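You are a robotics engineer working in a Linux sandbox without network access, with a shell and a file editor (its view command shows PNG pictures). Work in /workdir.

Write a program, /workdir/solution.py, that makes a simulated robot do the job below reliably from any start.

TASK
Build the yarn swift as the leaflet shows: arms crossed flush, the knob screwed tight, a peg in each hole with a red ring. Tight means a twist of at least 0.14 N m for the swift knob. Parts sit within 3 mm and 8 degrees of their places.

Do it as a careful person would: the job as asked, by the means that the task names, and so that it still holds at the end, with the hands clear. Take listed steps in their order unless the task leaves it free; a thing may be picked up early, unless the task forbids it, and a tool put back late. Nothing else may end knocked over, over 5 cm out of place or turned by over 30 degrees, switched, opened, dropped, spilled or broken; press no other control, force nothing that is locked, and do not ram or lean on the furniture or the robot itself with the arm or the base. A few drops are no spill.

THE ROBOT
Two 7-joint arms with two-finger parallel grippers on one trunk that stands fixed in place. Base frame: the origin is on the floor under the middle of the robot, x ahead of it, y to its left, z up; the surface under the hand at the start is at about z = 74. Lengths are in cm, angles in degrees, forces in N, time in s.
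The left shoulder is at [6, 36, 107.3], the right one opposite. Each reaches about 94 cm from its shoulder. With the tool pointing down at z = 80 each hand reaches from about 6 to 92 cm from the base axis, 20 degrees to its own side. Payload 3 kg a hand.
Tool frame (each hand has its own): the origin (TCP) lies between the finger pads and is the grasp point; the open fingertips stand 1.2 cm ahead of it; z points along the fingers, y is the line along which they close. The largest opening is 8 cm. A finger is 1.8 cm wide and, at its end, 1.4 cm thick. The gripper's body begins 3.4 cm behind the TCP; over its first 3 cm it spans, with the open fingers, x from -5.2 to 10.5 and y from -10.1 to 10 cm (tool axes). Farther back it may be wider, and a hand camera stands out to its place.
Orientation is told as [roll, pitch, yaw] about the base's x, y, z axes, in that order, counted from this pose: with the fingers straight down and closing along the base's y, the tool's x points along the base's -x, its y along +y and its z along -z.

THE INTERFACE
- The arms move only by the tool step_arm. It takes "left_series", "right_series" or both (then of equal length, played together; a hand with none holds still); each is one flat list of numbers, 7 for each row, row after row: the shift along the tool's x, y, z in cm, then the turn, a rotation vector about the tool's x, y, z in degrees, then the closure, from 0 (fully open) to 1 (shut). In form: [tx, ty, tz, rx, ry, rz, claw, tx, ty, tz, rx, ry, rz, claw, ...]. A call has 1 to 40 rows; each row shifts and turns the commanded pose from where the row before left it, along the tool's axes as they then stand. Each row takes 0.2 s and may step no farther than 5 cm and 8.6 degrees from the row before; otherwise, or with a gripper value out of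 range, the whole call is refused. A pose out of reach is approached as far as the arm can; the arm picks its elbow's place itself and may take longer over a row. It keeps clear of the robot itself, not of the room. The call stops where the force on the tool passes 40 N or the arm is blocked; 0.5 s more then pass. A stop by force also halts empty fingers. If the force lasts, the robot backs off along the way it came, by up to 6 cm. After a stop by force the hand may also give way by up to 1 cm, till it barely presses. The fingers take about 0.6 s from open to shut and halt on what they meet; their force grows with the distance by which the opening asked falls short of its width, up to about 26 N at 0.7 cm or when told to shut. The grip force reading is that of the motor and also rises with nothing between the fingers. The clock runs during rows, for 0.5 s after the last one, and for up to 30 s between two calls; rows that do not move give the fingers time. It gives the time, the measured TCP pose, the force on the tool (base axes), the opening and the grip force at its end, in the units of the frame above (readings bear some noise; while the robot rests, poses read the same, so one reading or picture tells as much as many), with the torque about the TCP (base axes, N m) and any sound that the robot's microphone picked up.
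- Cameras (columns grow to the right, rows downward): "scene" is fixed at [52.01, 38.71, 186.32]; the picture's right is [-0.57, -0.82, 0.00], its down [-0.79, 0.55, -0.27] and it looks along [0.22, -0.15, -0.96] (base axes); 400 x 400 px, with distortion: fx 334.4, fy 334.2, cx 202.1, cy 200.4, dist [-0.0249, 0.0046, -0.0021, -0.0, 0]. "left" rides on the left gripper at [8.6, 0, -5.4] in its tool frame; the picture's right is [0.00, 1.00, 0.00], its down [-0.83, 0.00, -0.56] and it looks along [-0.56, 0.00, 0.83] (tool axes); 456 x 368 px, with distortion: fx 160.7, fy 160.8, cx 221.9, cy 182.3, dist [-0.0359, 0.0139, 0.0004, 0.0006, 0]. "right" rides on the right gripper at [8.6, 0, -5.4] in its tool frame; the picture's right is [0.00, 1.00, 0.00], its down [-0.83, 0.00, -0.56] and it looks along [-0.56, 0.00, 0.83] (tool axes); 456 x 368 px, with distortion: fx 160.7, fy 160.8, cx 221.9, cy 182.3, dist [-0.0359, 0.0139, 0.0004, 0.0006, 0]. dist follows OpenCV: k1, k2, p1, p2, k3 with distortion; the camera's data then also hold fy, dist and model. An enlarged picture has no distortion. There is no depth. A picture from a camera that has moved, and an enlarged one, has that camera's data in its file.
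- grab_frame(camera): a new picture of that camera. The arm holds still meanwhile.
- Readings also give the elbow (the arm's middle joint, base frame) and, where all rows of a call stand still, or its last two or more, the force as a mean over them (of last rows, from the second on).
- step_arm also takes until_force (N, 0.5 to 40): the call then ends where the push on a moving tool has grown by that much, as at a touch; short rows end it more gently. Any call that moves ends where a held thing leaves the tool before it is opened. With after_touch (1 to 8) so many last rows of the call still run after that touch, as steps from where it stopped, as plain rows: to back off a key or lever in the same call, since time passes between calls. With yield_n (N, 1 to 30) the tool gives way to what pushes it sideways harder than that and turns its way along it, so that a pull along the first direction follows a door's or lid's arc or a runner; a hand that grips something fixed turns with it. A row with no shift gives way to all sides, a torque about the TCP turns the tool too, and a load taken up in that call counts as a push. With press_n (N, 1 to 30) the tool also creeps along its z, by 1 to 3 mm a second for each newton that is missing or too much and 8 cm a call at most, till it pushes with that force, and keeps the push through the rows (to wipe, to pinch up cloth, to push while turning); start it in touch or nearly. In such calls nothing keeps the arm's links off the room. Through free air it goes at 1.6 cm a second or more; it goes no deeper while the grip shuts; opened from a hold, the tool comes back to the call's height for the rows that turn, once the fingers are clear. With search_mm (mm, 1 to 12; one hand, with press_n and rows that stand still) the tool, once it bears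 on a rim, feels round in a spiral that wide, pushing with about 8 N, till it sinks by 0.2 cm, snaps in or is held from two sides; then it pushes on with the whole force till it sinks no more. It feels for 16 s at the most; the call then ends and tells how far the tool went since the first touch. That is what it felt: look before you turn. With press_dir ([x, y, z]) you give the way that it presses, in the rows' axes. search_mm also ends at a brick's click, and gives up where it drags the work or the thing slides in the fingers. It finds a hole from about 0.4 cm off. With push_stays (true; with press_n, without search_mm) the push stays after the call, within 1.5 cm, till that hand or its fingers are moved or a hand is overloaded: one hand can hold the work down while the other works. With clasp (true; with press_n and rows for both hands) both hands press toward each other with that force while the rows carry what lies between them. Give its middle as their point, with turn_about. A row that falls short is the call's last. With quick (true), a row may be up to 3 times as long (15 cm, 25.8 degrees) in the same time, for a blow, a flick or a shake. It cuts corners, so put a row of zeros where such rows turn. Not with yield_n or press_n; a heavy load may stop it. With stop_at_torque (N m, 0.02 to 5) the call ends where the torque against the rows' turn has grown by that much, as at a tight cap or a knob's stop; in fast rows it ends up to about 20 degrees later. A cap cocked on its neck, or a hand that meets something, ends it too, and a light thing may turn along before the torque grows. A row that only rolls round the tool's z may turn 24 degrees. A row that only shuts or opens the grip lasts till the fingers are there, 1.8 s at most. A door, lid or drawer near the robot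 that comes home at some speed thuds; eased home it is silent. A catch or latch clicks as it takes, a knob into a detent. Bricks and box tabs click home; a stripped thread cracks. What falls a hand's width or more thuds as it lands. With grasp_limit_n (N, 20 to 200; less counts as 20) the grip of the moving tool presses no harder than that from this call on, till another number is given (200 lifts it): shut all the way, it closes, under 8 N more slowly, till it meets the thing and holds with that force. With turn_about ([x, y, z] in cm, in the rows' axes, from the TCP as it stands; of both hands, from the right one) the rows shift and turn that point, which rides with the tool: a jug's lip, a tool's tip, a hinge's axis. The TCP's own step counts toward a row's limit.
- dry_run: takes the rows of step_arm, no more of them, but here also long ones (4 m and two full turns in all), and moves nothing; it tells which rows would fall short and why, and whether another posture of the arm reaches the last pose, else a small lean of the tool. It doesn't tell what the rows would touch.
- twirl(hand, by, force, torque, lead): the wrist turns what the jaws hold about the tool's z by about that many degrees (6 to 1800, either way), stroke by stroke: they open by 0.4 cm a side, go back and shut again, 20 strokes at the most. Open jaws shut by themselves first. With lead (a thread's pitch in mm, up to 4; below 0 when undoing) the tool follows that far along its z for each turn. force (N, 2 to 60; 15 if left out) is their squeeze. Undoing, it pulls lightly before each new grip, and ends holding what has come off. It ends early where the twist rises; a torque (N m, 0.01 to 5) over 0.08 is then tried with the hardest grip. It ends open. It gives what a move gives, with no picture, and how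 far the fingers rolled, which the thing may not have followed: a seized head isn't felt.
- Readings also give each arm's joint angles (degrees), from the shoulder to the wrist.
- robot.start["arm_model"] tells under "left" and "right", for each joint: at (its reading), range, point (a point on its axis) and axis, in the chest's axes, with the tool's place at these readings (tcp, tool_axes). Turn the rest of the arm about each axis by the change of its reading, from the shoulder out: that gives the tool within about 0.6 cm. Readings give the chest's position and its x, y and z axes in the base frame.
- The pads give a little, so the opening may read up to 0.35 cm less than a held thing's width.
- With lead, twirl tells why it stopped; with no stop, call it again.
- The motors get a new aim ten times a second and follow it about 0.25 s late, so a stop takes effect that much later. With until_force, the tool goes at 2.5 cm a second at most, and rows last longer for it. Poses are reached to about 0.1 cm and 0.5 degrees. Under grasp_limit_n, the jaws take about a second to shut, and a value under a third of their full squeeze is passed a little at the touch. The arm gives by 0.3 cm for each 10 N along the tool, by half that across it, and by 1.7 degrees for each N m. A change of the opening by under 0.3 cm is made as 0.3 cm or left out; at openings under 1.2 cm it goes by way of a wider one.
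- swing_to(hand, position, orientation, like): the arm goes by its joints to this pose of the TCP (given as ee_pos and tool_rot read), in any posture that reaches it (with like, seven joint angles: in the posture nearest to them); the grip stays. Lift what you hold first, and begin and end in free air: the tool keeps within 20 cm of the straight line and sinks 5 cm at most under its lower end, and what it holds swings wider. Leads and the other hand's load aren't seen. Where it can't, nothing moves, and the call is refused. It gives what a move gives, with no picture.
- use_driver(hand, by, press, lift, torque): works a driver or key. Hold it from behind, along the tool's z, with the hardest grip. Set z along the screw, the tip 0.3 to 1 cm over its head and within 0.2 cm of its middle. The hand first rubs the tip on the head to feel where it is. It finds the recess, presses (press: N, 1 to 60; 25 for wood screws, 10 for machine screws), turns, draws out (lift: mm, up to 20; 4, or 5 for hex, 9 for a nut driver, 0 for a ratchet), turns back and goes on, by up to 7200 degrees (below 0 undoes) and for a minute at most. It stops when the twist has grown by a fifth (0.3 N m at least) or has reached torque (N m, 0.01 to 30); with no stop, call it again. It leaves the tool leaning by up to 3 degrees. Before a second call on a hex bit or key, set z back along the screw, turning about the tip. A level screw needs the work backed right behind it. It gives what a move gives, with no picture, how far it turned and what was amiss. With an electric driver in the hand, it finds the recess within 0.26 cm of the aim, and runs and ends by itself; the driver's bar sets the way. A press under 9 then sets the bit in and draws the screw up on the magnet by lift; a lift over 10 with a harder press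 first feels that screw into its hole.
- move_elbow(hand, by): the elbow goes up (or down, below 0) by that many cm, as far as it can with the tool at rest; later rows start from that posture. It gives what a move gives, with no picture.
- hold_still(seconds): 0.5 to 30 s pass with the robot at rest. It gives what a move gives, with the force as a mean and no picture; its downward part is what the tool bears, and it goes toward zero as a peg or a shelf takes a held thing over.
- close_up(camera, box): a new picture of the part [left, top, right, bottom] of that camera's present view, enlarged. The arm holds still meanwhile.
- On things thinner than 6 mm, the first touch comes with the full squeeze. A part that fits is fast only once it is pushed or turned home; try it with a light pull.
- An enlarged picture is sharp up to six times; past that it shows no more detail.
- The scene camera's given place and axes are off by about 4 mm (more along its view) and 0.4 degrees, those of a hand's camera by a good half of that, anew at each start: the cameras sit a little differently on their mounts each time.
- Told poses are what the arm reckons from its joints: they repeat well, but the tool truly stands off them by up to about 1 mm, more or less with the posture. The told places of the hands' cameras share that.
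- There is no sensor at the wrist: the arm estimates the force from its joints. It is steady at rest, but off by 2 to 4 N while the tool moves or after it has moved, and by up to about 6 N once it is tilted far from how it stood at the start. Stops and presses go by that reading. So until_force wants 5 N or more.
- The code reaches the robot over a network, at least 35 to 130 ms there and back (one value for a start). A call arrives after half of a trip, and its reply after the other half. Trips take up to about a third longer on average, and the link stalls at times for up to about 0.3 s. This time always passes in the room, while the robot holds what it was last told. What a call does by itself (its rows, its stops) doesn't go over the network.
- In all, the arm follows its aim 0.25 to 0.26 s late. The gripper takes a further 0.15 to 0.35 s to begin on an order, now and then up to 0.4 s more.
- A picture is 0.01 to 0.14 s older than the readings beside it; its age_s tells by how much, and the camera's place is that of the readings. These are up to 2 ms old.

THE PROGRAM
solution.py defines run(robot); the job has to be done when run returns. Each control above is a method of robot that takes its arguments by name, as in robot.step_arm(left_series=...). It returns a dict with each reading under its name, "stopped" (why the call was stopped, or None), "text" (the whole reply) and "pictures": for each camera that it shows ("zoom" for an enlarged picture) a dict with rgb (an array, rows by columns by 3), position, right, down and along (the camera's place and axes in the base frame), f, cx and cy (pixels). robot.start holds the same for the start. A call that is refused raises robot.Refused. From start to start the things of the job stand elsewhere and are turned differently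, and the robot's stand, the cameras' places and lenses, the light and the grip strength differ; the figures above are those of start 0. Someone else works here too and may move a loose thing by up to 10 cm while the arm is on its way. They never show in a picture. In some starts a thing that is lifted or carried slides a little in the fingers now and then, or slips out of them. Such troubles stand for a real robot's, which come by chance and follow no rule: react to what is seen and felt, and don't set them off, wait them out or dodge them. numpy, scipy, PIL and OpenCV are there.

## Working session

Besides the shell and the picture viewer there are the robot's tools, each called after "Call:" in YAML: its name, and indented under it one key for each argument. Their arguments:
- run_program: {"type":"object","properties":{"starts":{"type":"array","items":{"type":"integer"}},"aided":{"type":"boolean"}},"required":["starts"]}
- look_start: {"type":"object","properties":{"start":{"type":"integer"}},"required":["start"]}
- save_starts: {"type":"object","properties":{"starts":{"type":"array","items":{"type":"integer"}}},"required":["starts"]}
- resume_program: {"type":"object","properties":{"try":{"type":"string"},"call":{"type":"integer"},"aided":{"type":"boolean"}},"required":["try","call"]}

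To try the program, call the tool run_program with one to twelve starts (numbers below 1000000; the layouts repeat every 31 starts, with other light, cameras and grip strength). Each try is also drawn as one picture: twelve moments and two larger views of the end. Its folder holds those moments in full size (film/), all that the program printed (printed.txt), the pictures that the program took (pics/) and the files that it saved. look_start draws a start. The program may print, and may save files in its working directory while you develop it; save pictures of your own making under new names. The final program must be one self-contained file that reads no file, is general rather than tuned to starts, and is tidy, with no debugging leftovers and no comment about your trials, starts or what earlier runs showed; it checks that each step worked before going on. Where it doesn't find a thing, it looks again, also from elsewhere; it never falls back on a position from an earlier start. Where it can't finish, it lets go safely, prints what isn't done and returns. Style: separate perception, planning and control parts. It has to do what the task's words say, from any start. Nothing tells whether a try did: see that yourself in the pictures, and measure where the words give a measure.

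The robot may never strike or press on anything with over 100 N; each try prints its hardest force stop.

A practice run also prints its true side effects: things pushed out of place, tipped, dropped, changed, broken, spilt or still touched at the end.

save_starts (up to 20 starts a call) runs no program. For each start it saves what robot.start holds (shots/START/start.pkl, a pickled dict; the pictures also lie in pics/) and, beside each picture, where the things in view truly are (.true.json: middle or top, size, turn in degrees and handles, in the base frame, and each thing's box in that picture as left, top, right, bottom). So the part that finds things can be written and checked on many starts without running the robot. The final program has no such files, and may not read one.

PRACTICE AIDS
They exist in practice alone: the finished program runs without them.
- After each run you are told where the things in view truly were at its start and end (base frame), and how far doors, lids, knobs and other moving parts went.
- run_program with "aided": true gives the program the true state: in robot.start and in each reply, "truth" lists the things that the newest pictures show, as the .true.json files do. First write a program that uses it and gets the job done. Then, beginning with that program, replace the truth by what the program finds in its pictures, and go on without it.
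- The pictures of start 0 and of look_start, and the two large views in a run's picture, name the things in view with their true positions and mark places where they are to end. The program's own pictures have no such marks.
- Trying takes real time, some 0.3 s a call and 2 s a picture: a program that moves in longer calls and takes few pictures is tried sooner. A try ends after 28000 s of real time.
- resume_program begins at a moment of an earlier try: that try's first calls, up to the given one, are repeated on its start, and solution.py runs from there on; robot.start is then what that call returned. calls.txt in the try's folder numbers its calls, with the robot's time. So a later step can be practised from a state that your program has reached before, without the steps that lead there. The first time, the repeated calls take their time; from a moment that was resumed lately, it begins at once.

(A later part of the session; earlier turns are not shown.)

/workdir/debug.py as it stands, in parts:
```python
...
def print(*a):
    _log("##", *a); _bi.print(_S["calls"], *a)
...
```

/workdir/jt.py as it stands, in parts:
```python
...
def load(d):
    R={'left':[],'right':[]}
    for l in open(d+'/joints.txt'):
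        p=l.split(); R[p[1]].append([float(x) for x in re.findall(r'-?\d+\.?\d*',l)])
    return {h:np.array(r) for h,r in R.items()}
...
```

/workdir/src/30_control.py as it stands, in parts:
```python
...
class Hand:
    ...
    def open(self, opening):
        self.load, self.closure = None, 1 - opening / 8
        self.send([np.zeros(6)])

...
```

Call:
run_program:
  starts: [155,156,157,158,159,160,161,162,163,164,165,166]
  aided: true

```text
start 155: the program ran to its end; ended at 1284 s after 1034 calls; force stops 0; side effects: none; picture: runs/036_start155/film.png
truly, at the start (base frame, cm): swift foot middle [84.1, 28.1, 78.2], turned 170.0 degrees; bearing ring middle [69.9, -0.5, 74.5], turned -138.0 degrees; lower swift arm middle [77.0, 47.2, 75.0], turned -1.0 degrees; upper swift arm middle [83.6, 64.2, 75.0], turned 175.0 degrees; skein peg middle [81.0, -6.0, 79.9], turned -90.0 degrees; skein peg middle [81.0, -11.0, 79.9], turned -90.0 degrees; skein peg middle [81.0, -16.0, 79.9], turned -90.0 degrees; skein peg middle [81.0, -21.0, 79.9], turned -90.0 degrees; swift knob middle [78.1, 9.3, 75.3], turned -29.0 degrees
truly, at the end (base frame, cm): swift foot middle [65.9, 11.8, 78.2], turned 124.0 degrees; lower swift arm middle [65.9, 11.8, 80.0], turned -96.0 degrees; upper swift arm middle [65.9, 11.8, 80.0], turned 174.0 degrees; skein peg middle [81.0, -6.0, 79.9], turned -90.0 degrees; skein peg middle [81.0, -11.0, 79.9], turned -90.0 degrees; skein peg middle [81.0, -16.0, 79.9], turned -90.0 degrees; skein peg middle [81.0, -21.0, 79.9], turned -90.0 degrees; swift knob middle [65.9, 11.8, 82.5], turned 3.0 degrees
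403 setback: the foot isn't where it was last seen
451 setback: the foot isn't where it was last seen
498 setback: the foot isn't where it was last seen
546 setback: the foot isn't where it was last seen
595 setback: the foot isn't where it was last seen
644 setback: the foot isn't where it was last seen
694 setback: the foot isn't where it was last seen
743 setback: the foot isn't where it was last seen
790 setback: the foot isn't where it was last seen
838 setback: the foot isn't where it was last seen
885 setback: the foot isn't where it was last seen
933 setback: the foot isn't where it was last seen
981 setback: the foot isn't where it was last seen
1030 setback: the foot isn't where it was last seen
1034 Not done: peg 1 isn't in a red hole; peg 2 isn't in a red hole; peg 3 isn't in a red hole; peg 4 isn't in a red hole

start 156: the program ran to its end; ended at 931 s after 819 calls; force stops 0; side effects: none; picture: runs/036_start156/film.png
truly, at the start (base frame, cm): swift foot middle [73.7, 0.2, 78.2], turned -157.0 degrees; bearing ring middle [84.0, -16.6, 74.5], turned -115.0 degrees; lower swift arm middle [83.1, 28.7, 75.0], turned -23.0 degrees; upper swift arm middle [79.5, 45.5, 75.0], turned 15.0 degrees; skein peg middle [76.0, -21.0, 79.9], turned -90.0 degrees; skein peg middle [76.0, -26.0, 79.9], turned -90.0 degrees; skein peg middle [76.0, -31.0, 79.9], turned -90.0 degrees; skein peg middle [76.0, -36.0, 79.9], turned -90.0 degrees; swift knob middle [64.1, -22.3, 75.3], turned 120.0 degrees
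truly, at the end (base frame, cm): swift foot middle [76.3, 4.1, 78.2], turned -162.0 degrees; lower swift arm middle [76.3, 4.1, 80.0], turned 11.0 degrees; upper swift arm middle [76.3, 4.1, 80.0], turned 101.0 degrees; skein peg middle [88.1, 6.4, 84.9], turned -33.0 degrees; skein peg middle [78.6, -7.6, 84.9], turned 116.0 degrees; skein peg middle [64.5, 1.8, 84.9], turned -173.0 degrees; skein peg middle [74.0, 16.0, 84.9], turned 144.0 degrees; swift knob middle [76.3, 4.1, 82.5], turned -70.0 degrees
585 setback: a peg has left its hole
669 setback: the right hand has no clear way
819 The swift is built.

start 157: the program ran to its end; ended at 666 s after 592 calls; force stops 0; side effects: none; picture: runs/036_start157/film.png
truly, at the start (base frame, cm): swift foot middle [70.0, 9.6, 78.2], turned -157.0 degrees; bearing ring middle [64.1, -31.2, 74.5], turned -59.0 degrees; lower swift arm middle [79.6, 29.4, 75.0], turned -5.0 degrees; upper swift arm middle [81.6, 38.1, 75.0], turned -8.0 degrees; skein peg middle [76.0, -21.0, 79.9], turned -90.0 degrees; skein peg middle [76.0, -26.0, 79.9], turned -90.0 degrees; skein peg middle [76.0, -31.0, 79.9], turned -90.0 degrees; skein peg middle [76.0, -36.0, 79.9], turned -90.0 degrees; swift knob middle [63.9, -18.7, 75.3], turned 171.0 degrees
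truly, at the end (base frame, cm): swift foot middle [60.8, 4.7, 78.2], turned 167.0 degrees; lower swift arm middle [60.7, 4.7, 80.0], turned 19.0 degrees; upper swift arm middle [60.7, 4.7, 80.0], turned 109.0 degrees; skein peg middle [56.9, 16.2, 84.9], turned 64.0 degrees; skein peg middle [49.3, 0.8, 84.9], turned -26.0 degrees; skein peg middle [72.1, 8.7, 84.9], turned -28.0 degrees; skein peg middle [64.6, -6.7, 84.9], turned -70.0 degrees; swift knob middle [60.8, 4.7, 82.5], turned -89.0 degrees
592 The swift is built.

start 158: the program ran to its end; ended at 760 s after 639 calls; force stops 0; side effects: none; picture: runs/036_start158/film.png
truly, at the start (base frame, cm): swift foot middle [76.6, 20.9, 78.2], turned 26.0 degrees; bearing ring middle [72.4, -4.3, 74.5], turned -37.0 degrees; lower swift arm middle [77.1, 38.7, 75.0], turned -4.0 degrees; upper swift arm middle [81.3, 59.3, 75.0], turned -141.0 degrees; skein peg middle [81.0, -11.0, 79.9], turned -90.0 degrees; skein peg middle [81.0, -16.0, 79.9], turned -90.0 degrees; skein peg middle [81.0, -21.0, 79.9], turned -90.0 degrees; skein peg middle [81.0, -26.0, 79.9], turned -90.0 degrees; swift knob middle [71.0, -15.8, 75.3], turned 123.0 degrees
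truly, at the end (base frame, cm): swift foot middle [65.9, 6.9, 78.2], turned -83.0 degrees; lower swift arm middle [66.0, 6.9, 80.0], turned -58.0 degrees; upper swift arm middle [66.0, 6.9, 80.0], turned -147.0 degrees; skein peg middle [72.4, -3.3, 84.9], turned -75.0 degrees; skein peg middle [76.0, 13.5, 84.9], turned -18.0 degrees; skein peg middle [56.0, 0.3, 84.9], turned -173.0 degrees; skein peg middle [59.6, 17.1, 84.9], turned 73.0 degrees; swift knob middle [65.9, 6.9, 82.5], turned -178.0 degrees
639 The swift is built.

start 159: the program ran to its end; ended at 1422 s after 1114 calls; force stops 0; side effects: swift peg1 on the floor; picture: runs/036_start159/film.png
truly, at the start (base frame, cm): swift foot middle [74.1, 10.9, 78.2], turned -155.0 degrees; bearing ring middle [83.6, -5.4, 74.5], turned -36.0 degrees; lower swift arm middle [75.3, 34.3, 75.0], turned 176.0 degrees; upper swift arm middle [83.9, 48.4, 75.0], turned 165.0 degrees; skein peg middle [76.0, -6.0, 79.9], turned -90.0 degrees; skein peg middle [76.0, -11.0, 79.9], turned -90.0 degrees; skein peg middle [76.0, -16.0, 79.9], turned -90.0 degrees; skein peg middle [76.0, -21.0, 79.9], turned -90.0 degrees; swift knob middle [64.4, -24.8, 75.3], turned -157.0 degrees
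truly, at the end (base frame, cm): swift foot middle [61.6, 10.3, 78.2], turned 93.0 degrees; lower swift arm middle [61.7, 10.3, 80.0], turned 107.0 degrees; upper swift arm middle [61.7, 10.4, 80.0], turned -163.0 degrees; skein peg middle [75.9, 9.5, 74.8], turned 33.0 degrees; skein peg middle [38.5, 17.8, 0.8], turned 46.0 degrees; skein peg middle [56.0, 2.7, 76.0], turned -176.0 degrees; skein peg middle [73.6, 0.9, 74.8], turned 161.0 degrees; swift knob middle [61.6, 10.3, 82.5], turned -69.0 degrees
157 setback: the ring isn't where it was last seen
737 setback: a peg has left its hole
1110 setback: the peg 2 isn't where it was last seen
1110 setback: there is no place for the peg 1
1110 setback: there is no place for the peg 1
1110 setback: there is no place for the peg 1
1110 setback: there is no place for the peg 1
1110 setback: there is no place for the peg 1
1110 setback: there is no place for the peg 1
1110 setback: there is no place for the peg 1
1110 setback: there is no place for the peg 1
1110 setback: there is no place for the peg 1
1110 setback: there is no place for the peg 1
1110 setback: there is no place for the peg 1
1110 setback: there is no place for the peg 1
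1110 setback: there is no place for the peg 1
1114 Not done: peg 1 isn't in a red hole; peg 2 isn't in a red hole; peg 3 isn't in a red hole; peg 4 isn't in a red hole

start 160: the program ran to its end; ended at 735 s after 624 calls; force stops 0; side effects: none; picture: runs/036_start160/film.png
truly, at the start (base frame, cm): swift foot middle [79.1, -1.8, 78.2], turned -76.0 degrees; bearing ring middle [67.6, -15.8, 74.5], turned -136.0 degrees; lower swift arm middle [74.2, 27.5, 75.0], turned 3.0 degrees; upper swift arm middle [86.9, 40.6, 75.0], turned -176.0 degrees; skein peg middle [76.0, -21.0, 79.9], turned -90.0 degrees; skein peg middle [76.0, -26.0, 79.9], turned -90.0 degrees; skein peg middle [76.0, -31.0, 79.9], turned -90.0 degrees; skein peg middle [76.0, -36.0, 79.9], turned -90.0 degrees; swift knob middle [60.8, -17.6, 75.3], turned 114.0 degrees
truly, at the end (base frame, cm): swift foot middle [61.0, 5.8, 78.2], turned -103.0 degrees; lower swift arm middle [61.1, 5.8, 80.0], turned 112.0 degrees; upper swift arm middle [61.1, 5.8, 80.0], turned 21.0 degrees; skein peg middle [49.9, 1.5, 84.9], turned 156.0 degrees; skein peg middle [56.6, 17.0, 84.9], turned 69.0 degrees; skein peg middle [72.2, 10.1, 84.9], turned -24.0 degrees; skein peg middle [65.4, -5.3, 84.9], turned -83.0 degrees; swift knob middle [61.0, 5.8, 82.5], turned -106.0 degrees
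624 The swift is built.

start 161: the program ran to its end; ended at 1468 s after 1059 calls; force stops 0; side effects: swift peg1 on the floor; picture: runs/036_start161/film.png
truly, at the start (base frame, cm): swift foot middle [77.6, 23.3, 78.2], turned -29.0 degrees; bearing ring middle [76.3, -3.1, 74.5], turned -21.0 degrees; lower swift arm middle [82.0, 40.0, 75.0], turned 4.0 degrees; upper swift arm middle [88.9, 55.9, 75.0], turned -151.0 degrees; skein peg middle [81.0, -11.0, 79.9], turned -90.0 degrees; skein peg middle [81.0, -16.0, 79.9], turned -90.0 degrees; skein peg middle [81.0, -21.0, 79.9], turned -90.0 degrees; skein peg middle [81.0, -26.0, 79.9], turned -90.0 degrees; swift knob middle [73.9, -9.4, 75.3], turned -75.0 degrees
truly, at the end (base frame, cm): swift foot middle [65.7, 13.0, 78.2], turned -86.0 degrees; lower swift arm middle [65.7, 13.0, 80.0], turned 29.0 degrees; upper swift arm middle [65.7, 13.0, 80.0], turned -62.0 degrees; skein peg middle [85.7, 15.6, 74.8], turned -153.0 degrees; skein peg middle [55.3, 42.8, 0.8], turned -163.0 degrees; skein peg middle [81.0, -26.0, 79.9], turned -97.0 degrees; skein peg middle [85.0, 10.0, 74.8], turned -163.0 degrees; swift knob middle [65.7, 13.0, 82.5], turned 124.0 degrees
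167 setback: the upper arm isn't where it was last seen
604 setback: the peg 1 isn't where it was last seen
805 setback: the peg 1 isn't where it was last seen
856 setback: no hand can get at the peg 3
876 setback: no hand can get at the peg 3
896 setback: no hand can get at the peg 3
916 setback: no hand can get at the peg 3
936 setback: no hand can get at the peg 3
957 setback: no hand can get at the peg 3
977 setback: no hand can get at the peg 3
997 setback: no hand can get at the peg 3
1017 setback: no hand can get at the peg 3
1037 setback: no hand can get at the peg 3
1057 setback: no hand can get at the peg 3
1059 Not done: peg 1 isn't in a red hole; peg 2 isn't in a red hole; peg 3 isn't in a red hole; peg 4 isn't in a red hole

start 162: the program ran to its end; ended at 724 s after 637 calls; force stops 0; side effects: none; picture: runs/036_start162/film.png
truly, at the start (base frame, cm): swift foot middle [69.3, 10.5, 78.2], turned -97.0 degrees; bearing ring middle [71.3, -4.3, 74.5], turned 28.0 degrees; lower swift arm middle [72.8, 27.5, 75.0], turned 167.0 degrees; upper swift arm middle [81.5, 45.6, 75.0], turned -31.0 degrees; skein peg middle [76.0, -21.0, 79.9], turned -90.0 degrees; skein peg middle [76.0, -26.0, 79.9], turned -90.0 degrees; skein peg middle [76.0, -31.0, 79.9], turned -90.0 degrees; skein peg middle [76.0, -36.0, 79.9], turned -90.0 degrees; swift knob middle [73.2, -11.6, 75.3], turned 34.0 degrees
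truly, at the end (base frame, cm): swift foot middle [62.3, 8.9, 78.2], turned -150.0 degrees; lower swift arm middle [62.4, 8.9, 80.0], turned -163.0 degrees; upper swift arm middle [62.4, 8.9, 80.0], turned 107.0 degrees; skein peg middle [59.0, 20.4, 84.9], turned 59.0 degrees; skein peg middle [73.9, 12.5, 84.9], turned -28.0 degrees; skein peg middle [50.9, 5.3, 84.9], turned -29.0 degrees; skein peg middle [65.9, -2.6, 84.9], turned -72.0 degrees; swift knob middle [62.3, 8.9, 82.5], turned 141.0 degrees
637 The swift is built.

start 163: the program ran to its end; ended at 2116 s after 1488 calls; force stops 0; side effects: swift peg2 on the floor; picture: runs/036_start163/film.png
truly, at the start (base frame, cm): swift foot middle [74.5, 7.5, 78.2], turned 21.0 degrees; bearing ring middle [69.6, -14.6, 74.5], turned 18.0 degrees; lower swift arm middle [83.5, 30.9, 75.0], turned 5.0 degrees; upper swift arm middle [70.4, 47.3, 75.0], turned 9.0 degrees; skein peg middle [76.0, -21.0, 79.9], turned -90.0 degrees; skein peg middle [76.0, -26.0, 79.9], turned -90.0 degrees; skein peg middle [76.0, -31.0, 79.9], turned -90.0 degrees; skein peg middle [76.0, -36.0, 79.9], turned -90.0 degrees; swift knob middle [88.7, -20.1, 75.3], turned 119.0 degrees
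truly, at the end (base frame, cm): swift foot middle [64.3, 0.5, 78.2], turned -11.0 degrees; lower swift arm middle [64.2, 0.6, 80.0], turned 12.0 degrees; upper swift arm middle [64.2, 0.6, 80.0], turned 101.0 degrees; skein peg middle [76.0, -31.0, 79.9], turned 16.0 degrees; skein peg middle [76.0, -36.0, 79.9], turned 41.0 degrees; skein peg middle [21.9, 52.2, 0.8], turned 114.0 degrees; skein peg middle [66.5, -11.2, 84.9], turned -79.0 degrees; swift knob middle [64.3, 0.5, 82.5], turned -175.0 degrees
683 setback: a peg has left its hole
1004 not found: peg 4
1137 setback: the peg 3 isn't where it was last seen
1322 setback: no hand can get at the peg 4
1345 setback: no hand can get at the peg 4
1369 setback: no hand can get at the peg 4
1392 setback: no hand can get at the peg 4
1415 setback: no hand can get at the peg 4
1438 setback: no hand can get at the peg 4
1462 setback: no hand can get at the peg 4
1486 setback: no hand can get at the peg 4
1488 Not done: peg 2 isn't in a red hole; peg 3 isn't in a red hole; peg 4 isn't in a red hole

start 164: the program ran to its end; ended at 1022 s after 814 calls; force stops 0; side effects: swift peg0 on the floor; picture: runs/036_start164/film.png
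truly, at the start (base frame, cm): swift foot middle [65.3, 14.2, 78.2], turned -162.0 degrees; bearing ring middle [82.5, 10.5, 74.5], turned 133.0 degrees; lower swift arm middle [72.0, 31.3, 75.0], turned -11.0 degrees; upper swift arm middle [76.7, 54.0, 75.0], turned 23.0 degrees; skein peg middle [76.0, -11.0, 79.9], turned -90.0 degrees; skein peg middle [76.0, -16.0, 79.9], turned -90.0 degrees; skein peg middle [76.0, -21.0, 79.9], turned -90.0 degrees; skein peg middle [76.0, -26.0, 79.9], turned -90.0 degrees; swift knob middle [65.6, -5.4, 75.3], turned -122.0 degrees
truly, at the end (base frame, cm): swift foot middle [65.0, 14.5, 78.2], turned 52.0 degrees; lower swift arm middle [65.1, 14.5, 80.0], turned -57.0 degrees; upper swift arm middle [65.1, 14.5, 80.0], turned 33.0 degrees; skein peg middle [41.2, 46.2, 0.8], turned -167.0 degrees; skein peg middle [55.0, 7.9, 84.9], turned -167.0 degrees; skein peg middle [74.2, -18.8, 76.6], turned -77.0 degrees; skein peg middle [71.6, 4.5, 84.9], turned -68.0 degrees; swift knob middle [65.0, 14.5, 82.5], turned -156.0 degrees
588 setback: a peg has left its hole
769 setback: the right hand has no clear way
772 setback: the right hand has no clear way
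775 setback: the right hand has no clear way
778 setback: the right hand has no clear way
781 setback: the right hand has no clear way
784 setback: the right hand has no clear way
787 setback: the right hand has no clear way
790 setback: the right hand has no clear way
793 setback: the right hand has no clear way
796 setback: the right hand has no clear way
799 setback: the right hand has no clear way
802 setback: the right hand has no clear way
805 setback: the right hand has no clear way
809 setback: the right hand has no clear way
814 Not done: peg 3 isn't in a red hole; peg 4 isn't in a red hole

start 165: the program ran to its end; ended at 759 s after 700 calls; force stops 0; side effects: none; picture: runs/036_start165/film.png
truly, at the start (base frame, cm): swift foot middle [78.8, 10.0, 78.2], turned 140.0 degrees; bearing ring middle [87.4, -5.3, 74.5], turned 16.0 degrees; lower swift arm middle [85.9, 28.0, 75.0], turned 6.0 degrees; upper swift arm middle [77.9, 41.6, 75.0], turned -11.0 degrees; skein peg middle [76.0, -21.0, 79.9], turned -90.0 degrees; skein peg middle [76.0, -26.0, 79.9], turned -90.0 degrees; skein peg middle [76.0, -31.0, 79.9], turned -90.0 degrees; skein peg middle [76.0, -36.0, 79.9], turned -90.0 degrees; swift knob middle [85.9, -39.1, 75.3], turned 147.0 degrees
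truly, at the end (base frame, cm): swift foot middle [64.0, 1.0, 78.2], turned 87.0 degrees; lower swift arm middle [64.0, 1.0, 80.0], turned 18.0 degrees; upper swift arm middle [64.0, 1.0, 80.0], turned 108.0 degrees; skein peg middle [60.4, 12.5, 84.9], turned 69.0 degrees; skein peg middle [75.4, 4.8, 84.9], turned -21.0 degrees; skein peg middle [67.7, -10.5, 84.9], turned -77.0 degrees; skein peg middle [52.7, -2.8, 84.9], turned -31.0 degrees; swift knob middle [64.0, 1.0, 82.5], turned -121.0 degrees
700 The swift is built.

start 166: the program ran to its end; ended at 772 s after 656 calls; force stops 0; side effects: none; picture: runs/036_start166/film.png
truly, at the start (base frame, cm): swift foot middle [66.7, 18.1, 78.2], turned -156.0 degrees; bearing ring middle [67.5, -6.5, 74.5], turned 33.0 degrees; lower swift arm middle [86.3, 22.2, 75.0], turned 100.0 degrees; upper swift arm middle [83.9, 60.8, 75.0], turned -158.0 degrees; skein peg middle [76.0, -11.0, 79.9], turned -90.0 degrees; skein peg middle [76.0, -16.0, 79.9], turned -90.0 degrees; skein peg middle [76.0, -21.0, 79.9], turned -90.0 degrees; skein peg middle [76.0, -26.0, 79.9], turned -90.0 degrees; swift knob middle [70.1, -30.1, 75.3], turned -6.0 degrees
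truly, at the end (base frame, cm): swift foot middle [63.6, 11.9, 78.2], turned 135.0 degrees; lower swift arm middle [63.7, 12.0, 80.0], turned -61.0 degrees; upper swift arm middle [63.7, 12.0, 80.0], turned 28.0 degrees; skein peg middle [53.0, 6.4, 84.9], turned 163.0 degrees; skein peg middle [74.3, 17.6, 84.9], turned 9.0 degrees; skein peg middle [57.9, 22.5, 84.9], turned 74.0 degrees; skein peg middle [69.4, 1.4, 84.9], turned -71.0 degrees; swift knob middle [63.6, 11.9, 82.5], turned 129.0 degrees
41 setback: moved: foot
656 The swift is built.
```

```bash
cd /workdir && grep -h "depth_in_hole" runs/036*/log.txt | cut -c1-6,32-150 | head -70
```

```text
[ 363 le right r12.0 out.y -1.0 | aimed x -0.05 y -0.02 z -0.50 | seen x -0.06 y -0.04 | dlean 0.0 dyaw -0.0 0.49
[ 407 le right r12.0 out.y +1.0 | aimed x -0.02 y 0.00 z -0.47 | seen x 0.05 y -0.03 | dlean 1.4 dyaw -0.3 0.20
[ 425 le right r12.0 out.y +1.0 | aimed x -0.18 y 0.01 z -0.50 | seen x -0.05 y -0.00 | dlean 0.0 dyaw -0.6 0.49
[ 496 le right r12.0 out.y -1.0 | aimed x -0.01 y 0.03 z -0.50 | seen x -0.00 y 0.03 | dlean 0.0 dyaw 0.0 0.49
[ 565 le right r12.0 out.y -1.0 | aimed x 0.05 y -0.00 z -0.53 | seen x -0.02 y -0.03 | dlean 0.0 dyaw -0.4 0.55
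[ 802 le right r12.0 out.y -1.0 | aimed x -0.07 y -0.04 z -0.46 | seen x -0.07 y -0.03 | dlean 0.1 dyaw 0.0 0.45
[ 415 le right r12.0 out.y -1.0 | aimed x 0.01 y -0.07 z -0.45 | seen x 0.03 y -0.03 | dlean 0.0 dyaw 0.0 0.44
[ 459 le right r12.0 out.y +1.0 | aimed x -0.05 y 0.01 z -0.43 | seen x -0.04 y -0.02 | dlean 0.1 dyaw 0.0 0.45
[ 504 le right r12.0 out.y -1.0 | aimed x -0.02 y -0.01 z -0.50 | seen x -0.04 y 0.02 | dlean 0.1 dyaw -0.0 0.52
[ 574 le right r12.0 out.y -1.0 | aimed x 0.02 y 0.03 z -0.48 | seen x -0.00 y 0.02 | dlean 0.0 dyaw -0.0 0.49
[ 416 le right r12.0 out.y -1.0 | aimed x -0.01 y -0.04 z -0.57 | seen x -0.03 y -0.03 | dlean 0.2 dyaw -0.0 0.54
[ 484 le right r12.0 out.y -1.0 | aimed x -0.00 y -0.05 z -0.46 | seen x -0.03 y -0.07 | dlean 0.1 dyaw -0.1 0.47
[ 552 le right r12.0 out.y -1.0 | aimed x -0.08 y 0.01 z -0.50 | seen x -0.06 y 0.01 | dlean 0.1 dyaw 0.0 0.51
[ 621 le right r12.0 out.y -1.0 | aimed x 0.05 y 0.02 z -0.54 | seen x -0.03 y 0.01 | dlean 0.0 dyaw -0.3 0.56
[ 527 le right r12.0 out.y -1.0 | aimed x -0.03 y 0.02 z -0.45 | seen x 0.00 y 0.01 | dlean 0.0 dyaw 0.1 0.46
[ 574 le right r12.0 out.y +1.0 | aimed x 0.02 y 0.05 z -0.43 | seen x 0.04 y 0.05 | dlean 0.1 dyaw -0.1 0.41
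[ 641 le right r12.0 out.y -1.0 | aimed x 0.04 y -0.02 z -0.44 | seen x 0.04 y -0.04 | dlean 0.1 dyaw -0.1 0.43
[ 708 le right r12.0 out.y -1.0 | aimed x 0.04 y 0.01 z -0.50 | seen x 0.01 y 0.00 | dlean 0.1 dyaw -0.1 0.51
[ 397 le right r12.0 out.y -1.0 | aimed x 0.02 y -0.01 z -0.46 | seen x -0.02 y -0.01 | dlean 0.1 dyaw -0.3 0.45
[ 465 le right r12.0 out.y -1.0 | aimed x -0.03 y 0.04 z -0.54 | seen x -0.06 y 0.04 | dlean 0.1 dyaw -0.3 0.53
[ 535 le right r12.0 out.y -1.0 | aimed x -0.01 y -0.06 z -0.49 | seen x -0.08 y -0.07 | dlean 0.1 dyaw -0.1 0.48
[ 604 le right r12.0 out.y -1.0 | aimed x -0.02 y 0.01 z -0.54 | seen x -0.04 y 0.02 | dlean 0.0 dyaw 0.0 0.53
[ 457 le right r12.0 out.y -1.0 | aimed x 0.03 y -0.03 z -0.46 | seen x 0.01 y -0.07 | dlean 0.0 dyaw -0.0 0.48
[ 528 le right r12.0 out.y -1.0 | aimed x 0.00 y -0.03 z -0.52 | seen x 0.03 y -0.03 | dlean 0.1 dyaw 0.1 0.50
[ 598 le right r12.0 out.y -1.0 | aimed x -0.01 y -0.03 z -0.37 | seen x 0.05 y -0.03 | dlean 0.0 dyaw 0.3 0.36
[ 417 le right r12.0 out.y -1.0 | aimed x 0.01 y -0.09 z -0.46 | seen x 0.06 y -0.00 | dlean 0.0 dyaw 0.0 0.45
[ 484 le right r12.0 out.y -1.0 | aimed x 0.08 y -0.08 z -0.48 | seen x -0.01 y -0.03 | dlean 1.1 dyaw -0.4 0.31
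[ 503 le right r12.0 out.y -1.0 | aimed x -0.13 y -0.03 z -0.52 | seen x -0.04 y -0.02 | dlean 0.1 dyaw 0.5 0.53
[ 549 le right r12.0 out.y +1.0 | aimed x -0.00 y 0.01 z -0.53 | seen x -0.00 y -0.02 | dlean 0.0 dyaw -0.0 0.51
[ 619 le right r12.0 out.y -1.0 | aimed x -0.04 y -0.03 z -0.44 | seen x 0.01 y -0.00 | dlean 0.1 dyaw 0.1 0.43
[ 450 le right r12.0 out.y -1.0 | aimed x 0.01 y -0.10 z -0.38 | seen x -0.04 y -0.09 | dlean 0.1 dyaw -0.1 0.38
[ 494 le right r12.0 out.y -1.0 | aimed x -0.01 y -0.04 z -0.40 | seen x 0.01 y -0.02 | dlean 1.0 dyaw 0.0 0.20
[ 511 le right r12.0 out.y -1.0 | aimed x -0.13 y -0.03 z -0.46 | seen x 0.01 y 0.00 | dlean 0.1 dyaw 0.5 0.45
[ 555 le right r12.0 out.y +1.0 | aimed x 0.01 y 0.03 z -0.51 | seen x -0.00 y 0.01 | dlean 0.0 dyaw 0.0 0.51
[ 652 le right r12.0 out.y -1.0 | aimed x 0.00 y 0.00 z -0.52 | seen x -0.01 y 0.03 | dlean 0.0 dyaw 0.1 0.52
[ 357 le right r12.0 out.y -1.0 | aimed x -0.03 y 0.00 z -0.51 | seen x -0.02 y 0.00 | dlean 0.1 dyaw -0.0 0.49
[ 427 le right r12.0 out.y -1.0 | aimed x 0.03 y -0.02 z -0.47 | seen x 0.05 y 0.02 | dlean 0.1 dyaw -0.0 0.47
[ 495 le right r12.0 out.y -1.0 | aimed x 0.04 y -0.02 z -0.48 | seen x 0.03 y -0.01 | dlean 0.0 dyaw 0.0 0.46
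[ 564 le right r12.0 out.y -1.0 | aimed x -0.03 y 0.02 z -0.47 | seen x 0.00 y -0.01 | dlean 0.0 dyaw 0.2 0.47
[ 450 le right r12.0 out.y -1.0 | aimed x 0.01 y -0.01 z -0.47 | seen x 0.06 y 0.04 | dlean 1.3 dyaw 0.2 0.20
[ 468 le right r12.0 out.y -1.0 | aimed x -0.11 y -0.01 z -0.51 | seen x -0.09 y -0.00 | dlean 1.5 dyaw 0.2 0.20
[ 486 le right r12.0 out.y -1.0 | aimed x 0.10 y -0.02 z -0.46 | seen x 0.05 y 0.01 | dlean 1.5 dyaw -0.4 0.21
[ 504 le right r12.0 out.y -1.0 | aimed x -0.05 y -0.05 z -0.49 | seen x -0.01 y -0.02 | dlean 1.6 dyaw 0.1 0.21
[ 522 le right r12.0 out.y -1.0 | aimed x -0.04 y 0.04 z -0.49 | seen x -0.01 y 0.04 | dlean 0.1 dyaw 0.1 0.49
[ 567 le right r12.0 out.y -1.0 | aimed x -0.03 y -0.04 z -0.47 | seen x -0.02 y -0.03 | dlean 0.1 dyaw -0.0 0.46
[ 613 le right r12.0 out.y +1.0 | aimed x 0.12 y 0.03 z -0.43 | seen x 0.08 y 0.03 | dlean 0.1 dyaw 0.1 0.45
[ 682 le right r12.0 out.y -1.0 | aimed x -0.01 y 0.02 z -0.44 | seen x 0.02 y 0.04 | dlean 0.0 dyaw 0.1 0.43
[ 429 le right r12.0 out.y -1.0 | aimed x -0.04 y -0.03 z -0.51 | seen x -0.01 y -0.00 | dlean 0.1 dyaw 0.1 0.53
[ 498 le right r12.0 out.y -1.0 | aimed x 0.02 y -0.03 z -0.51 | seen x 0.03 y -0.04 | dlean 0.1 dyaw -0.1 0.49
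[ 566 le right r12.0 out.y -1.0 | aimed x -0.04 y 0.03 z -0.49 | seen x -0.00 y 0.02 | dlean 0.0 dyaw 0.3 0.51
[ 637 le right r12.0 out.y -1.0 | aimed x -0.02 y -0.02 z -0.50 | seen x -0.06 y 0.01 | dlean 0.1 dyaw -0.1 0.53
```

```bash
cd /workdir && awk '{n=substr($0,2,4)+0} n>=500 && n<=590' runs/036_start164/log.txt | cut -c1-150 | grep -v "held peg"; cat runs/036_start164/calls.txt | sed -n 565,590p | cut -c1-150
```

```text
[ 501  586.7]    f062 r peg 3 sup 0.96 n370 [71.25  4.43 79.43] y32.6 l0.5 d [-0.09  0.02 -0.03] [0.26 0.48 0.  ]
[ 501  586.7] advance
[ 501  586.7] handle peg 1
[ 501  586.7] slide Slide(arm='lower arm', shift=array([0., 0., 0.]), angle=np.int64(-90))
[ 501  586.7] reach_for lower arm
[ 507  598.2]    f063 l lower arm sup 0.88 n401 [65.07 14.55 78.97] y-147.2 l0.2 d [-0.12  0.09 -0.08] [ 0.    0.   -0.07]
[ 507  598.2]    -> read_rings [-1.22  2.6  -0.44]
[ 514  606.7]    f064 l lower arm sup 0.92 n668 [65.05 14.49 78.97] y-147.1 l0.2 d [ 0.05  0.04 -0.01] [-0.   -0.    0.09]
[ 516  608.7]    -> reach_for left open 4.4 cost 1.6 tool [73.55, 19.99, 80.37] [-0.1, -0.3, 32.7]
[ 517  610.5]    -> close width 3.38
[ 523  621.4]    f065 l lower arm sup 0.88 n389 [65.09 14.48 78.95] y-237.3 l0.2 d [-0.04 -0.04 -0.01] [ 0.    0.   -0.25]
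[ 523  621.4] advance
[ 523  621.4] handle peg 1
[ 523  621.4] reach_for peg 1
[ 526  627.9]    -> square_up left
[ 532  633.1]    f066 r peg 1 sup 0.94 n470 [ 75.85 -25.94  74.47] y0.0 l0.0 d [ 0.03  0.15 -0.03] [0. 0. 0.]
[ 540  640.7]    f067 r peg 1 sup 0.95 n368 [ 75.9  -25.99  74.48] y0.0 l0.0 d [ 0.04 -0.04  0.01] [0. 0. 0.]
[ 542  642.8]    -> reach_for right open 3.4 cost 2.9 tool [75.96, -25.88, 82.69] [-0.1, -0.1, 8.3]
[ 543  644.0]    -> close width 1.28
[ 544  645.8] plant right:peg 1
[ 551  651.4]    f069 r lower arm sup 0.94 n888 [64.92 14.57 79.03] y-237.3 l0.1 d [0.16 0.09 0.08] [ 0.16 -0.28  0.  ]
[ 558  655.7]    f071 r lower arm sup 0.96 n750 [64.95 14.54 79.05] y-237.4 l0.1 d [-0.04 -0.01  0.01] [-0.09  0.01 -0.02]
[ 564  661.7]    f072 r lower arm sup 0.98 n668 [64.93 14.56 79.04] y-237.2 l0.1 d [ 0.03  0.01 -0.  ] [0.03 0.01 0.16]
[ 564  661.7]    -> depth_in_hole right r12.0 out.y -1.0 | aimed x -0.03 y 0.02 z -0.47 | seen x 0.00 y -0.01 | dlean 0.0 dyaw 0.2 0.47
[ 570  668.3]    f073 r peg 1 sup 0.98 n370 [71.39  4.49 79.48] y32.7 l0.3 d [ 0.    0.08 -0.05] [0.04 0.28 0.  ]
[ 570  668.3] advance
[ 570  668.3] inspect
[ 575  677.1]    f074 l foot sup 0.86 n100 [65.03 14.52 74.  ] y-171.3 l0.0 d [-0.09  0.13  0.  ] [0. 0. 0.]
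[ 576  677.1]    f075 l upper arm sup 0.88 n1016 [65.08 14.49 78.94] y-146.5 l0.2 d [ 0.02  0.02 -0.07] [-0.    0.    0.82]
[ 577  677.1]    f076 l peg 1 sup 0.99 n234 [71.6   4.51 79.46] y-0.0 l0.2 d [-0.12  0.03 -0.04] [-0.22 -0.08 -0.  ]
[ 578  677.1]    f077 l peg 2 sup 0.43 n400 [58.32 24.7  79.62] y0.1 l3.2 d [-0.04  0.28  0.12] [ 2.86 -1.35  0.04]
[ 579  677.1]    f078 l peg 2 sup 0.23 n352 [75.23 21.3  79.58] y0.0 l0.9 d [0.15 0.19 0.09] [0.93 0.13 0.  ]
[ 580  677.1]    f079 l peg 2 sup 0.75 n416 [55.05  7.91 79.6 ] y-0.0 l0.3 d [-0.02  0.03  0.21] [-0.3  -0.06  0.  ]
[ 584  685.3]    f080 l peg 3 sup 0.36 n372 [58.21 24.45 79.38] y-0.0 l1.2 d [-0.16  0.03 -0.12] [1.15 0.47 0.  ]
[ 588  688.6]    f081 l peg 3 sup 0.33 n420 [74.86 21.91 79.57] y-0.0 l3.2 d [-0.23  0.79  0.08] [2.44 2.03 0.02]
[ 588  688.6] ## setback: a peg has left its hole
[ 588  688.6] advance
[ 588  688.6] put_back left:None
[ 588  688.6] put_back right:None
[ 588  688.6] look_around
565 664.5 s step_arm
566 665.8 s step_arm
567 667.2 s step_arm
568 668.3 s hold_still
569 668.4 s grab_frame
570 668.5 s close_up
571 672.6 s step_arm
572 676.0 s step_arm
573 677.1 s hold_still
574 677.2 s grab_frame
575 677.4 s close_up
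576 677.6 s close_up
577 677.9 s close_up
578 678.1 s close_up
579 678.4 s close_up
580 678.6 s close_up
581 684.1 s step_arm
582 685.3 s hold_still
583 685.4 s grab_frame
584 685.6 s close_up
585 687.5 s step_arm
586 688.6 s hold_still
587 688.8 s grab_frame
588 688.9 s close_up
589 691.3 s step_arm
590 692.5 s hold_still
```

```bash
cd /workdir && grep -h SOUND runs/036*/log.txt | head; ls runs/036_start164/pics | grep -v json | grep -v zoom | tail -62 | head -40 | tr '\n' ' '; python3 - <<'EOF'
import pickle
d=pickle.load(open('shots/0/start.pkl','rb')); print(d.keys())
EOF
```

```text
[ 450  514.4]    SOUND heard: thud
[ 667  811.8]    SOUND heard: thud
[ 601  709.2]    SOUND heard: thud, thud, thud
[ 605  714.2]    SOUND heard: thud
[ 583  635.0]    SOUND heard: thud
[ 584  636.2]    SOUND heard: thud, thud, thud
[ 451  537.0]    SOUND heard: thud
[ 452  538.6]    SOUND heard: thud
561_left.png 570_left.png 579_right.png 587_right.png 597_right.png 604_right.png 612_right.png 619_right.png 624_left.png 633_left.png 637_left.png 641_left.png 644_left.png 648_left.png 651_left.png 662_right.png 668_right.png 672_right.png 678_left.png 682_left.png 686_left.png 690_left.png 694_left.png 698_left.png 705_right.png 709_right.png 713_right.png 719_left.png 722_left.png 725_left.png 731_right.png 737_right.png 741_right.png 747_left.png 751_left.png 756_left.png 763_right.png 767_right.png 771_right.png 777_left.png dict_keys(['stopped', 'text', 'time_s', 'left_ee_pos', 'left_tool_rot', 'left_contact_force', 'left_wrist_torque', 'left_width', 'left_gripper_force', 'left_joint angles', 'left_elbow', 'right_ee_pos', 'right_tool_rot', 'right_contact_force', 'right_wrist_torque', 'right_width', 'right_gripper_force', 'right_joint angles', 'right_elbow', 'chest position', 'chest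 axes', 'pictures', 'arm_model'])
```

```bash
cd /workdir && grep -B3 SOUND runs/036*/log.txt | cut -c6-170; ls runs/036_start164/pics | grep -v json | grep -v zoom | sort -n | awk -F_ '$1>340 && $1<565' | tr '\n' ' '
```

```text
036_start156/log.txt-[ 446  506.3]    f054 l lower arm sup 0.98 n294 [73.75 -0.16 79.08] y-81.4 l0.2 d [-0.    0.02  0.02] [0.   0.   0.02]
036_start156/log.txt-[ 448  508.2]    -> reach_for left open 4.4 cost 4.8 tool [73.07, 4.47, 80.52] [0.1, -0.3, -81.0]
036_start156/log.txt-[ 449  509.4]    -> close width 3.40
036_start156/log.txt:[ 450  514.4]    SOUND heard: thud

036_start159/log.txt-[ 660  792.0]    f081 r lower arm sup 0.96 n439 [61.42 10.31 79.02] y-53.4 l0.1 d [ 0.02 -0.02  0.01] [ 0.    0.   -0.02]
036_start159/log.txt-[ 662  794.5]    -> reach_for right open 4.4 cost 1.8 tool [55.41, 18.36, 80.43] [0.4, 0.3, -53.6]
036_start159/log.txt-[ 663  796.1]    -> close width 3.38
036_start159/log.txt:[ 667  811.8]    SOUND heard: thud

036_start161/log.txt-[ 593  699.7]    f071 r upper arm sup 0.94 n748 [65.84 12.76 78.93] y-247.5 l0.3 d [-0.02 -0.03  0.02] [-0.12 -0.09  0.04]
036_start161/log.txt-[ 598  704.2]    f072 r upper arm sup 0.94 n658 [65.83 12.77 78.92] y-247.2 l0.3 d [ 0.    0.01 -0.01] [-0.01  0.01  0.29]
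036_start161/log.txt-[ 598  704.2]    -> depth_in_hole right r12.0 out.y -1.0 | aimed x -0.01 y -0.03 z -0.37 | seen x 0.05 y -0.03 | dlean 0.0 dyaw 0.3 0.36
036_start161/log.txt:[ 601  709.2]    SOUND heard: thud, thud, thud

036_start161/log.txt-[ 604  710.3] put_back left:None
036_start161/log.txt-[ 604  710.3] put_back right:None
036_start161/log.txt-[ 604  710.3] look_around
036_start161/log.txt:[ 605  714.2]    SOUND heard: thud

036_start163/log.txt-[ 581  632.0]    -> reach_for left open 4.4 cost 2.6 tool [63.63, -4.0, 80.5] [-0.2, 0.3, -98.9]
036_start163/log.txt-[ 582  633.6]    -> close width 3.40
036_start163/log.txt-[ 583  635.0]    STOP stopped in row 4 (left hand): the force on the tool changed by as much [64.04, -4.0, 80.47] [0.6, -0.2, 1.1]
036_start163/log.txt:[ 583  635.0]    SOUND heard: thud
036_start163/log.txt:[ 584  636.2]    SOUND heard: thud, thud, thud

036_start164/log.txt-[ 446  525.5]    f053 l lower arm sup 0.95 n480 [65.08 14.63 79.  ] y-54.7 l0.2 d [ 0.01  0.04 -0.04] [ 0.  0. -0.]
036_start164/log.txt-[ 448  527.4]    -> reach_for left open 4.4 cost 1.6 tool [59.23, 22.94, 80.6] [-0.4, 0.4, -54.5]
036_start164/log.txt-[ 449  528.7]    -> close width 3.38
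036_start164/log.txt:[ 451  537.0]    SOUND heard: thud
036_start164/log.txt:[ 452  538.6]    SOUND heard: thud
351_right.png 357_right.png 364_right.png 372_right.png 383_right.png 390_right.png 397_right.png 404_right.png 411_left.png 418_left.png 428_left.png 435_right.png 445_right.png 456_right.png 463_right.png 470_right.png 477_right.png 483_left.png 490_left.png 500_left.png 507_right.png 515_right.png 526_right.png 533_right.png 541_right.png 547_right.png 554_left.png 561_left.png 
```

```bash
cd /workdir && for r in "164 440 460" "156 440 460" "163 570 590" "159 650 672" "161 598 606"; do set -- $r; echo "== $1"; awk -v a=$2 -v b=$3 '{n=substr($0,2,4)+0} n>=a && n<=b' runs/036_start$1/log.txt | cut -c1-150 | grep -v "held peg\|rings\|advance\|handle" | tail -7; awk -v a=$2 -v b=$3 '$1>=a+7 && $1<=b-6' runs/036_start$1/joints.txt | cut -c1-130; done; ls runs/036_start164/*.z | tr '\n' ' '
```

```text
== 164
[ 448  527.4]    -> reach_for left open 4.4 cost 1.6 tool [59.23, 22.94, 80.6] [-0.4, 0.4, -54.5]
[ 449  528.7]    -> close width 3.38
[ 451  537.0]    SOUND heard: thud
[ 452  538.6]    SOUND heard: thud
[ 455  539.7]    f054 l lower arm sup 0.93 n540 [65.1  14.6  79.05] y-147.0 l0.2 d [-0.12  0.08  0.05] [ 0.01  0.   -2.25]
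[ 455  539.7] reach_for peg 3
[ 457  546.6]    -> square_up left
447 left [59.25, 22.81, 80.78] [-0.4, 0.4, -54.5] [18.8, 26.4, -4.5, 126.6, 4.5, 27.8, -43.7] [26.5, 29.7, 132.0]
448 left [59.23, 22.94, 80.6] [-0.4, 0.4, -54.5] [18.6, 26.6, -4.5, 126.5, 4.5, 27.5, -43.9] [26.6, 29.7, 131.9]
449 left [59.23, 22.93, 80.59] [-0.4, 0.4, -54.5] [18.6, 26.7, -4.5, 126.5, 4.5, 27.5, -43.9] [26.6, 29.7, 131.9]
450 left [73.27, 20.43, 80.5] [-0.3, 0.3, -144.6] [1.9, 45.9, 13.0, 92.1, -14.2, 43.7, -123.2] [34.22, 33.2, 123.5]
451 left [73.25, 20.38, 80.41] [-0.7, 0.6, -144.6] [2.3, 46.0, 12.7, 92.0, -14.6, 43.7, -122.8] [34.2, 33.11, 123.51]
452 left [73.27, 20.42, 86.46] [-0.6, 0.7, -144.6] [2.3, 39.6, 12.9, 93.1, -12.1, 48.7, -124.3] [32.19, 33.12, 126.49]
== 156
[ 446  506.3]    f054 l lower arm sup 0.98 n294 [73.75 -0.16 79.08] y-81.4 l0.2 d [-0.    0.02  0.02] [0.   0.   0.02]
[ 448  508.2]    -> reach_for left open 4.4 cost 4.8 tool [73.07, 4.47, 80.52] [0.1, -0.3, -81.0]
[ 449  509.4]    -> close width 3.40
[ 450  514.4]    SOUND heard: thud
[ 455  517.9]    f055 l lower arm sup 0.94 n503 [73.81 -0.1  79.07] y-156.5 l0.2 d [-0.01  0.01 -0.02] [0.   0.   0.17]
[ 455  517.9] reach_for peg 1
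447 left [73.05, 4.48, 80.8] [0.1, -0.3, -81.0] [15.9, 54.3, 12.7, 75.7, -13.0, 51.1, -49.4] [34.71, 26.0, 119.19]
448 left [73.07, 4.47, 80.52] [0.1, -0.3, -81.0] [15.9, 54.7, 12.6, 75.6, -13.1, 50.8, -49.4] [34.8, 25.9, 119.02]
449 left [73.06, 4.47, 80.52] [0.2, -0.3, -81.0] [15.9, 54.6, 12.7, 75.7, -13.1, 50.8, -49.4] [34.8, 25.9, 119.02]
450 left [78.1, 1.74, 80.52] [-0.1, -0.4, -156.3] [16.2, 74.7, 22.9, 39.9, -23.5, 68.8, -124.6] [36.27, 23.81, 108.28]
451 left [78.11, 1.74, 80.54] [-0.1, -0.4, -156.3] [16.2, 74.7, 22.9, 39.9, -23.5, 68.8, -124.6] [36.27, 23.81, 108.28]
452 left [78.11, 1.73, 86.51] [-0.1, -0.4, -156.3] [15.4, 68.4, 23.7, 42.8, -22.8, 72.3, -124.4] [36.1, 24.28, 111.9]
== 163
[ 582  633.6]    -> close width 3.40
[ 583  635.0]    STOP stopped in row 4 (left hand): the force on the tool changed by as much [64.04, -4.0, 80.47] [0.6, -0.2, 1.1]
[ 583  635.0]    SOUND heard: thud
[ 584  636.2]    SOUND heard: thud, thud, thud
[ 588  638.6]    f074 l lower arm sup 0.92 n261 [64.26  0.54 79.03] y-93.5 l0.0 d [ 0.09 -0.05  0.02] [ 0.    0.   -0.46]
[ 588  638.6] slide Slide(arm='lower arm', shift=array([0., 0., 0.]), angle=np.int64(105))
[ 588  638.6] reach_for lower arm
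580 left [63.71, -4.05, 80.8] [-0.3, 0.3, -98.9] [31.5, 46.7, 3.9, 88.5, -4.3, 45.3, -61.7] [30.1, 20.5, 122.99]
581 left [63.63, -4.0, 80.5] [-0.2, 0.3, -98.9] [31.5, 47.0, 3.9, 88.6, -4.3, 44.9, -61.6] [30.19, 20.49, 122.91]
582 left [63.62, -3.95, 80.41] [-0.3, -0.2, -98.8] [31.2, 46.9, 4.2, 88.9, -3.9, 44.6, -62.0] [30.3, 20.61, 122.9]
583 left [64.04, -4.0, 80.47] [-0.4, -0.2, -93.4] [31.7, 47.5, 3.4, 87.8, -3.0, 45.1, -57.2] [30.31, 20.41, 122.59]
584 left [64.04, -4.07, 80.43] [-0.5, -0.2, -93.8] [31.7, 47.6, 3.5, 87.5, -3.1, 45.3, -57.6] [30.32, 20.4, 122.49]
== 159
[ 653  784.9]    f080 r lower arm sup 0.92 n541 [61.42 10.34 79.01] y-53.3 l0.1 d [ 0.04  0.   -0.03] [ 0.    0.   -0.46]
[ 660  792.0]    f081 r lower arm sup 0.96 n439 [61.42 10.31 79.02] y-53.4 l0.1 d [ 0.02 -0.02  0.01] [ 0.    0.   -0.02]
[ 662  794.5]    -> reach_for right open 4.4 cost 1.8 tool [55.41, 18.36, 80.43] [0.4, 0.3, -53.6]
[ 663  796.1]    -> close width 3.38
[ 667  811.8]    SOUND heard: thud
[ 670  812.9]    f082 r lower arm sup 0.91 n603 [61.65 10.4  79.02] y-253.1 l0.1 d [-0.07 -0.35 -0.  ] [ 0.   0.  -4.7]
[ 670  812.9] reach_for peg 1
657 right [55.34, 18.5, 80.4] [-0.3, 0.1, -53.6] [51.0, 53.1, -4.3, 77.3, 4.8, 50.0, 99.0] [25.5, -12.89, 119.7]
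661 right [55.41, 18.52, 80.81] [0.4, 0.3, -53.6] [51.0, 52.4, -4.3, 78.1, 4.8, 49.2, 98.9] [25.41, -13.0, 120.1]
662 right [55.41, 18.36, 80.43] [0.4, 0.3, -53.6] [51.0, 52.6, -4.3, 78.5, 4.9, 48.7, 98.8] [25.39, -12.99, 119.99]
663 right [55.4, 18.36, 80.43] [0.4, 0.3, -53.2] [50.9, 52.6, -4.2, 78.5, 4.8, 48.7, 98.4] [25.39, -12.99, 119.99]
664 right [62.4, 0.36, 80.35] [0.4, 0.1, 96.3] [13.2, 45.1, 22.0, 96.7, -22.8, 43.1, -50.0] [32.28, -26.61, 124.22]
665 right [65.03, 1.0, 80.4] [0.7, 0.2, 111.8] [12.0, 49.8, 24.2, 88.8, -25.3, 47.7, -65.6] [33.58, -26.62, 122.0]
666 right [65.02, 1.01, 80.25] [0.7, 0.5, 111.9] [12.2, 49.9, 24.1, 88.7, -25.5, 47.7, -65.6] [33.71, -26.59, 121.9]
== 161
[ 601  709.2]    SOUND heard: thud, thud, thud
[ 604  710.3]    f073 r peg 1 sup 0.56 n416 [70.62  2.18 79.8 ] y23.2 l3.9 d [0.37 0.41 0.36] [ 3.93 -0.24 -0.02]
[ 604  710.3] ## setback: the peg 1 isn't where it was last seen
[ 604  710.3] put_back left:None
[ 604  710.3] put_back right:None
[ 604  710.3] look_around
[ 605  714.2]    SOUND heard: thud
runs/036_start164/state0.z runs/036_start164/state103.z runs/036_start164/state120.z runs/036_start164/state139.z runs/036_start164/state182.z runs/036_start164/state194.z runs/036_start164/state319.z runs/036_start164/state338.z runs/036_start164/state363.z runs/036_start164/state386.z runs/036_start164/state407.z runs/036_start164/state433.z runs/036_start164/state455.z runs/036_start164/state475.z runs/036_start164/state501.z runs/036_start164/state523.z runs/036_start164/state54.z runs/036_start164/state544.z runs/036_start164/state570.z runs/036_start164/state588.z runs/036_start164/state69.z runs/036_start164/state765.z runs/036_start164/state769.z runs/036_start164/state772.z runs/036_start164/state775.z runs/036_start164/state778.z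 runs/036_start164/state781.z runs/036_start164/state784.z runs/036_start164/state787.z runs/036_start164/state790.z runs/036_start164/state793.z runs/036_start164/state796.z runs/036_start164/state799.z runs/036_start164/state802.z runs/036_start164/state806.z runs/036_start164/state87.z 
```

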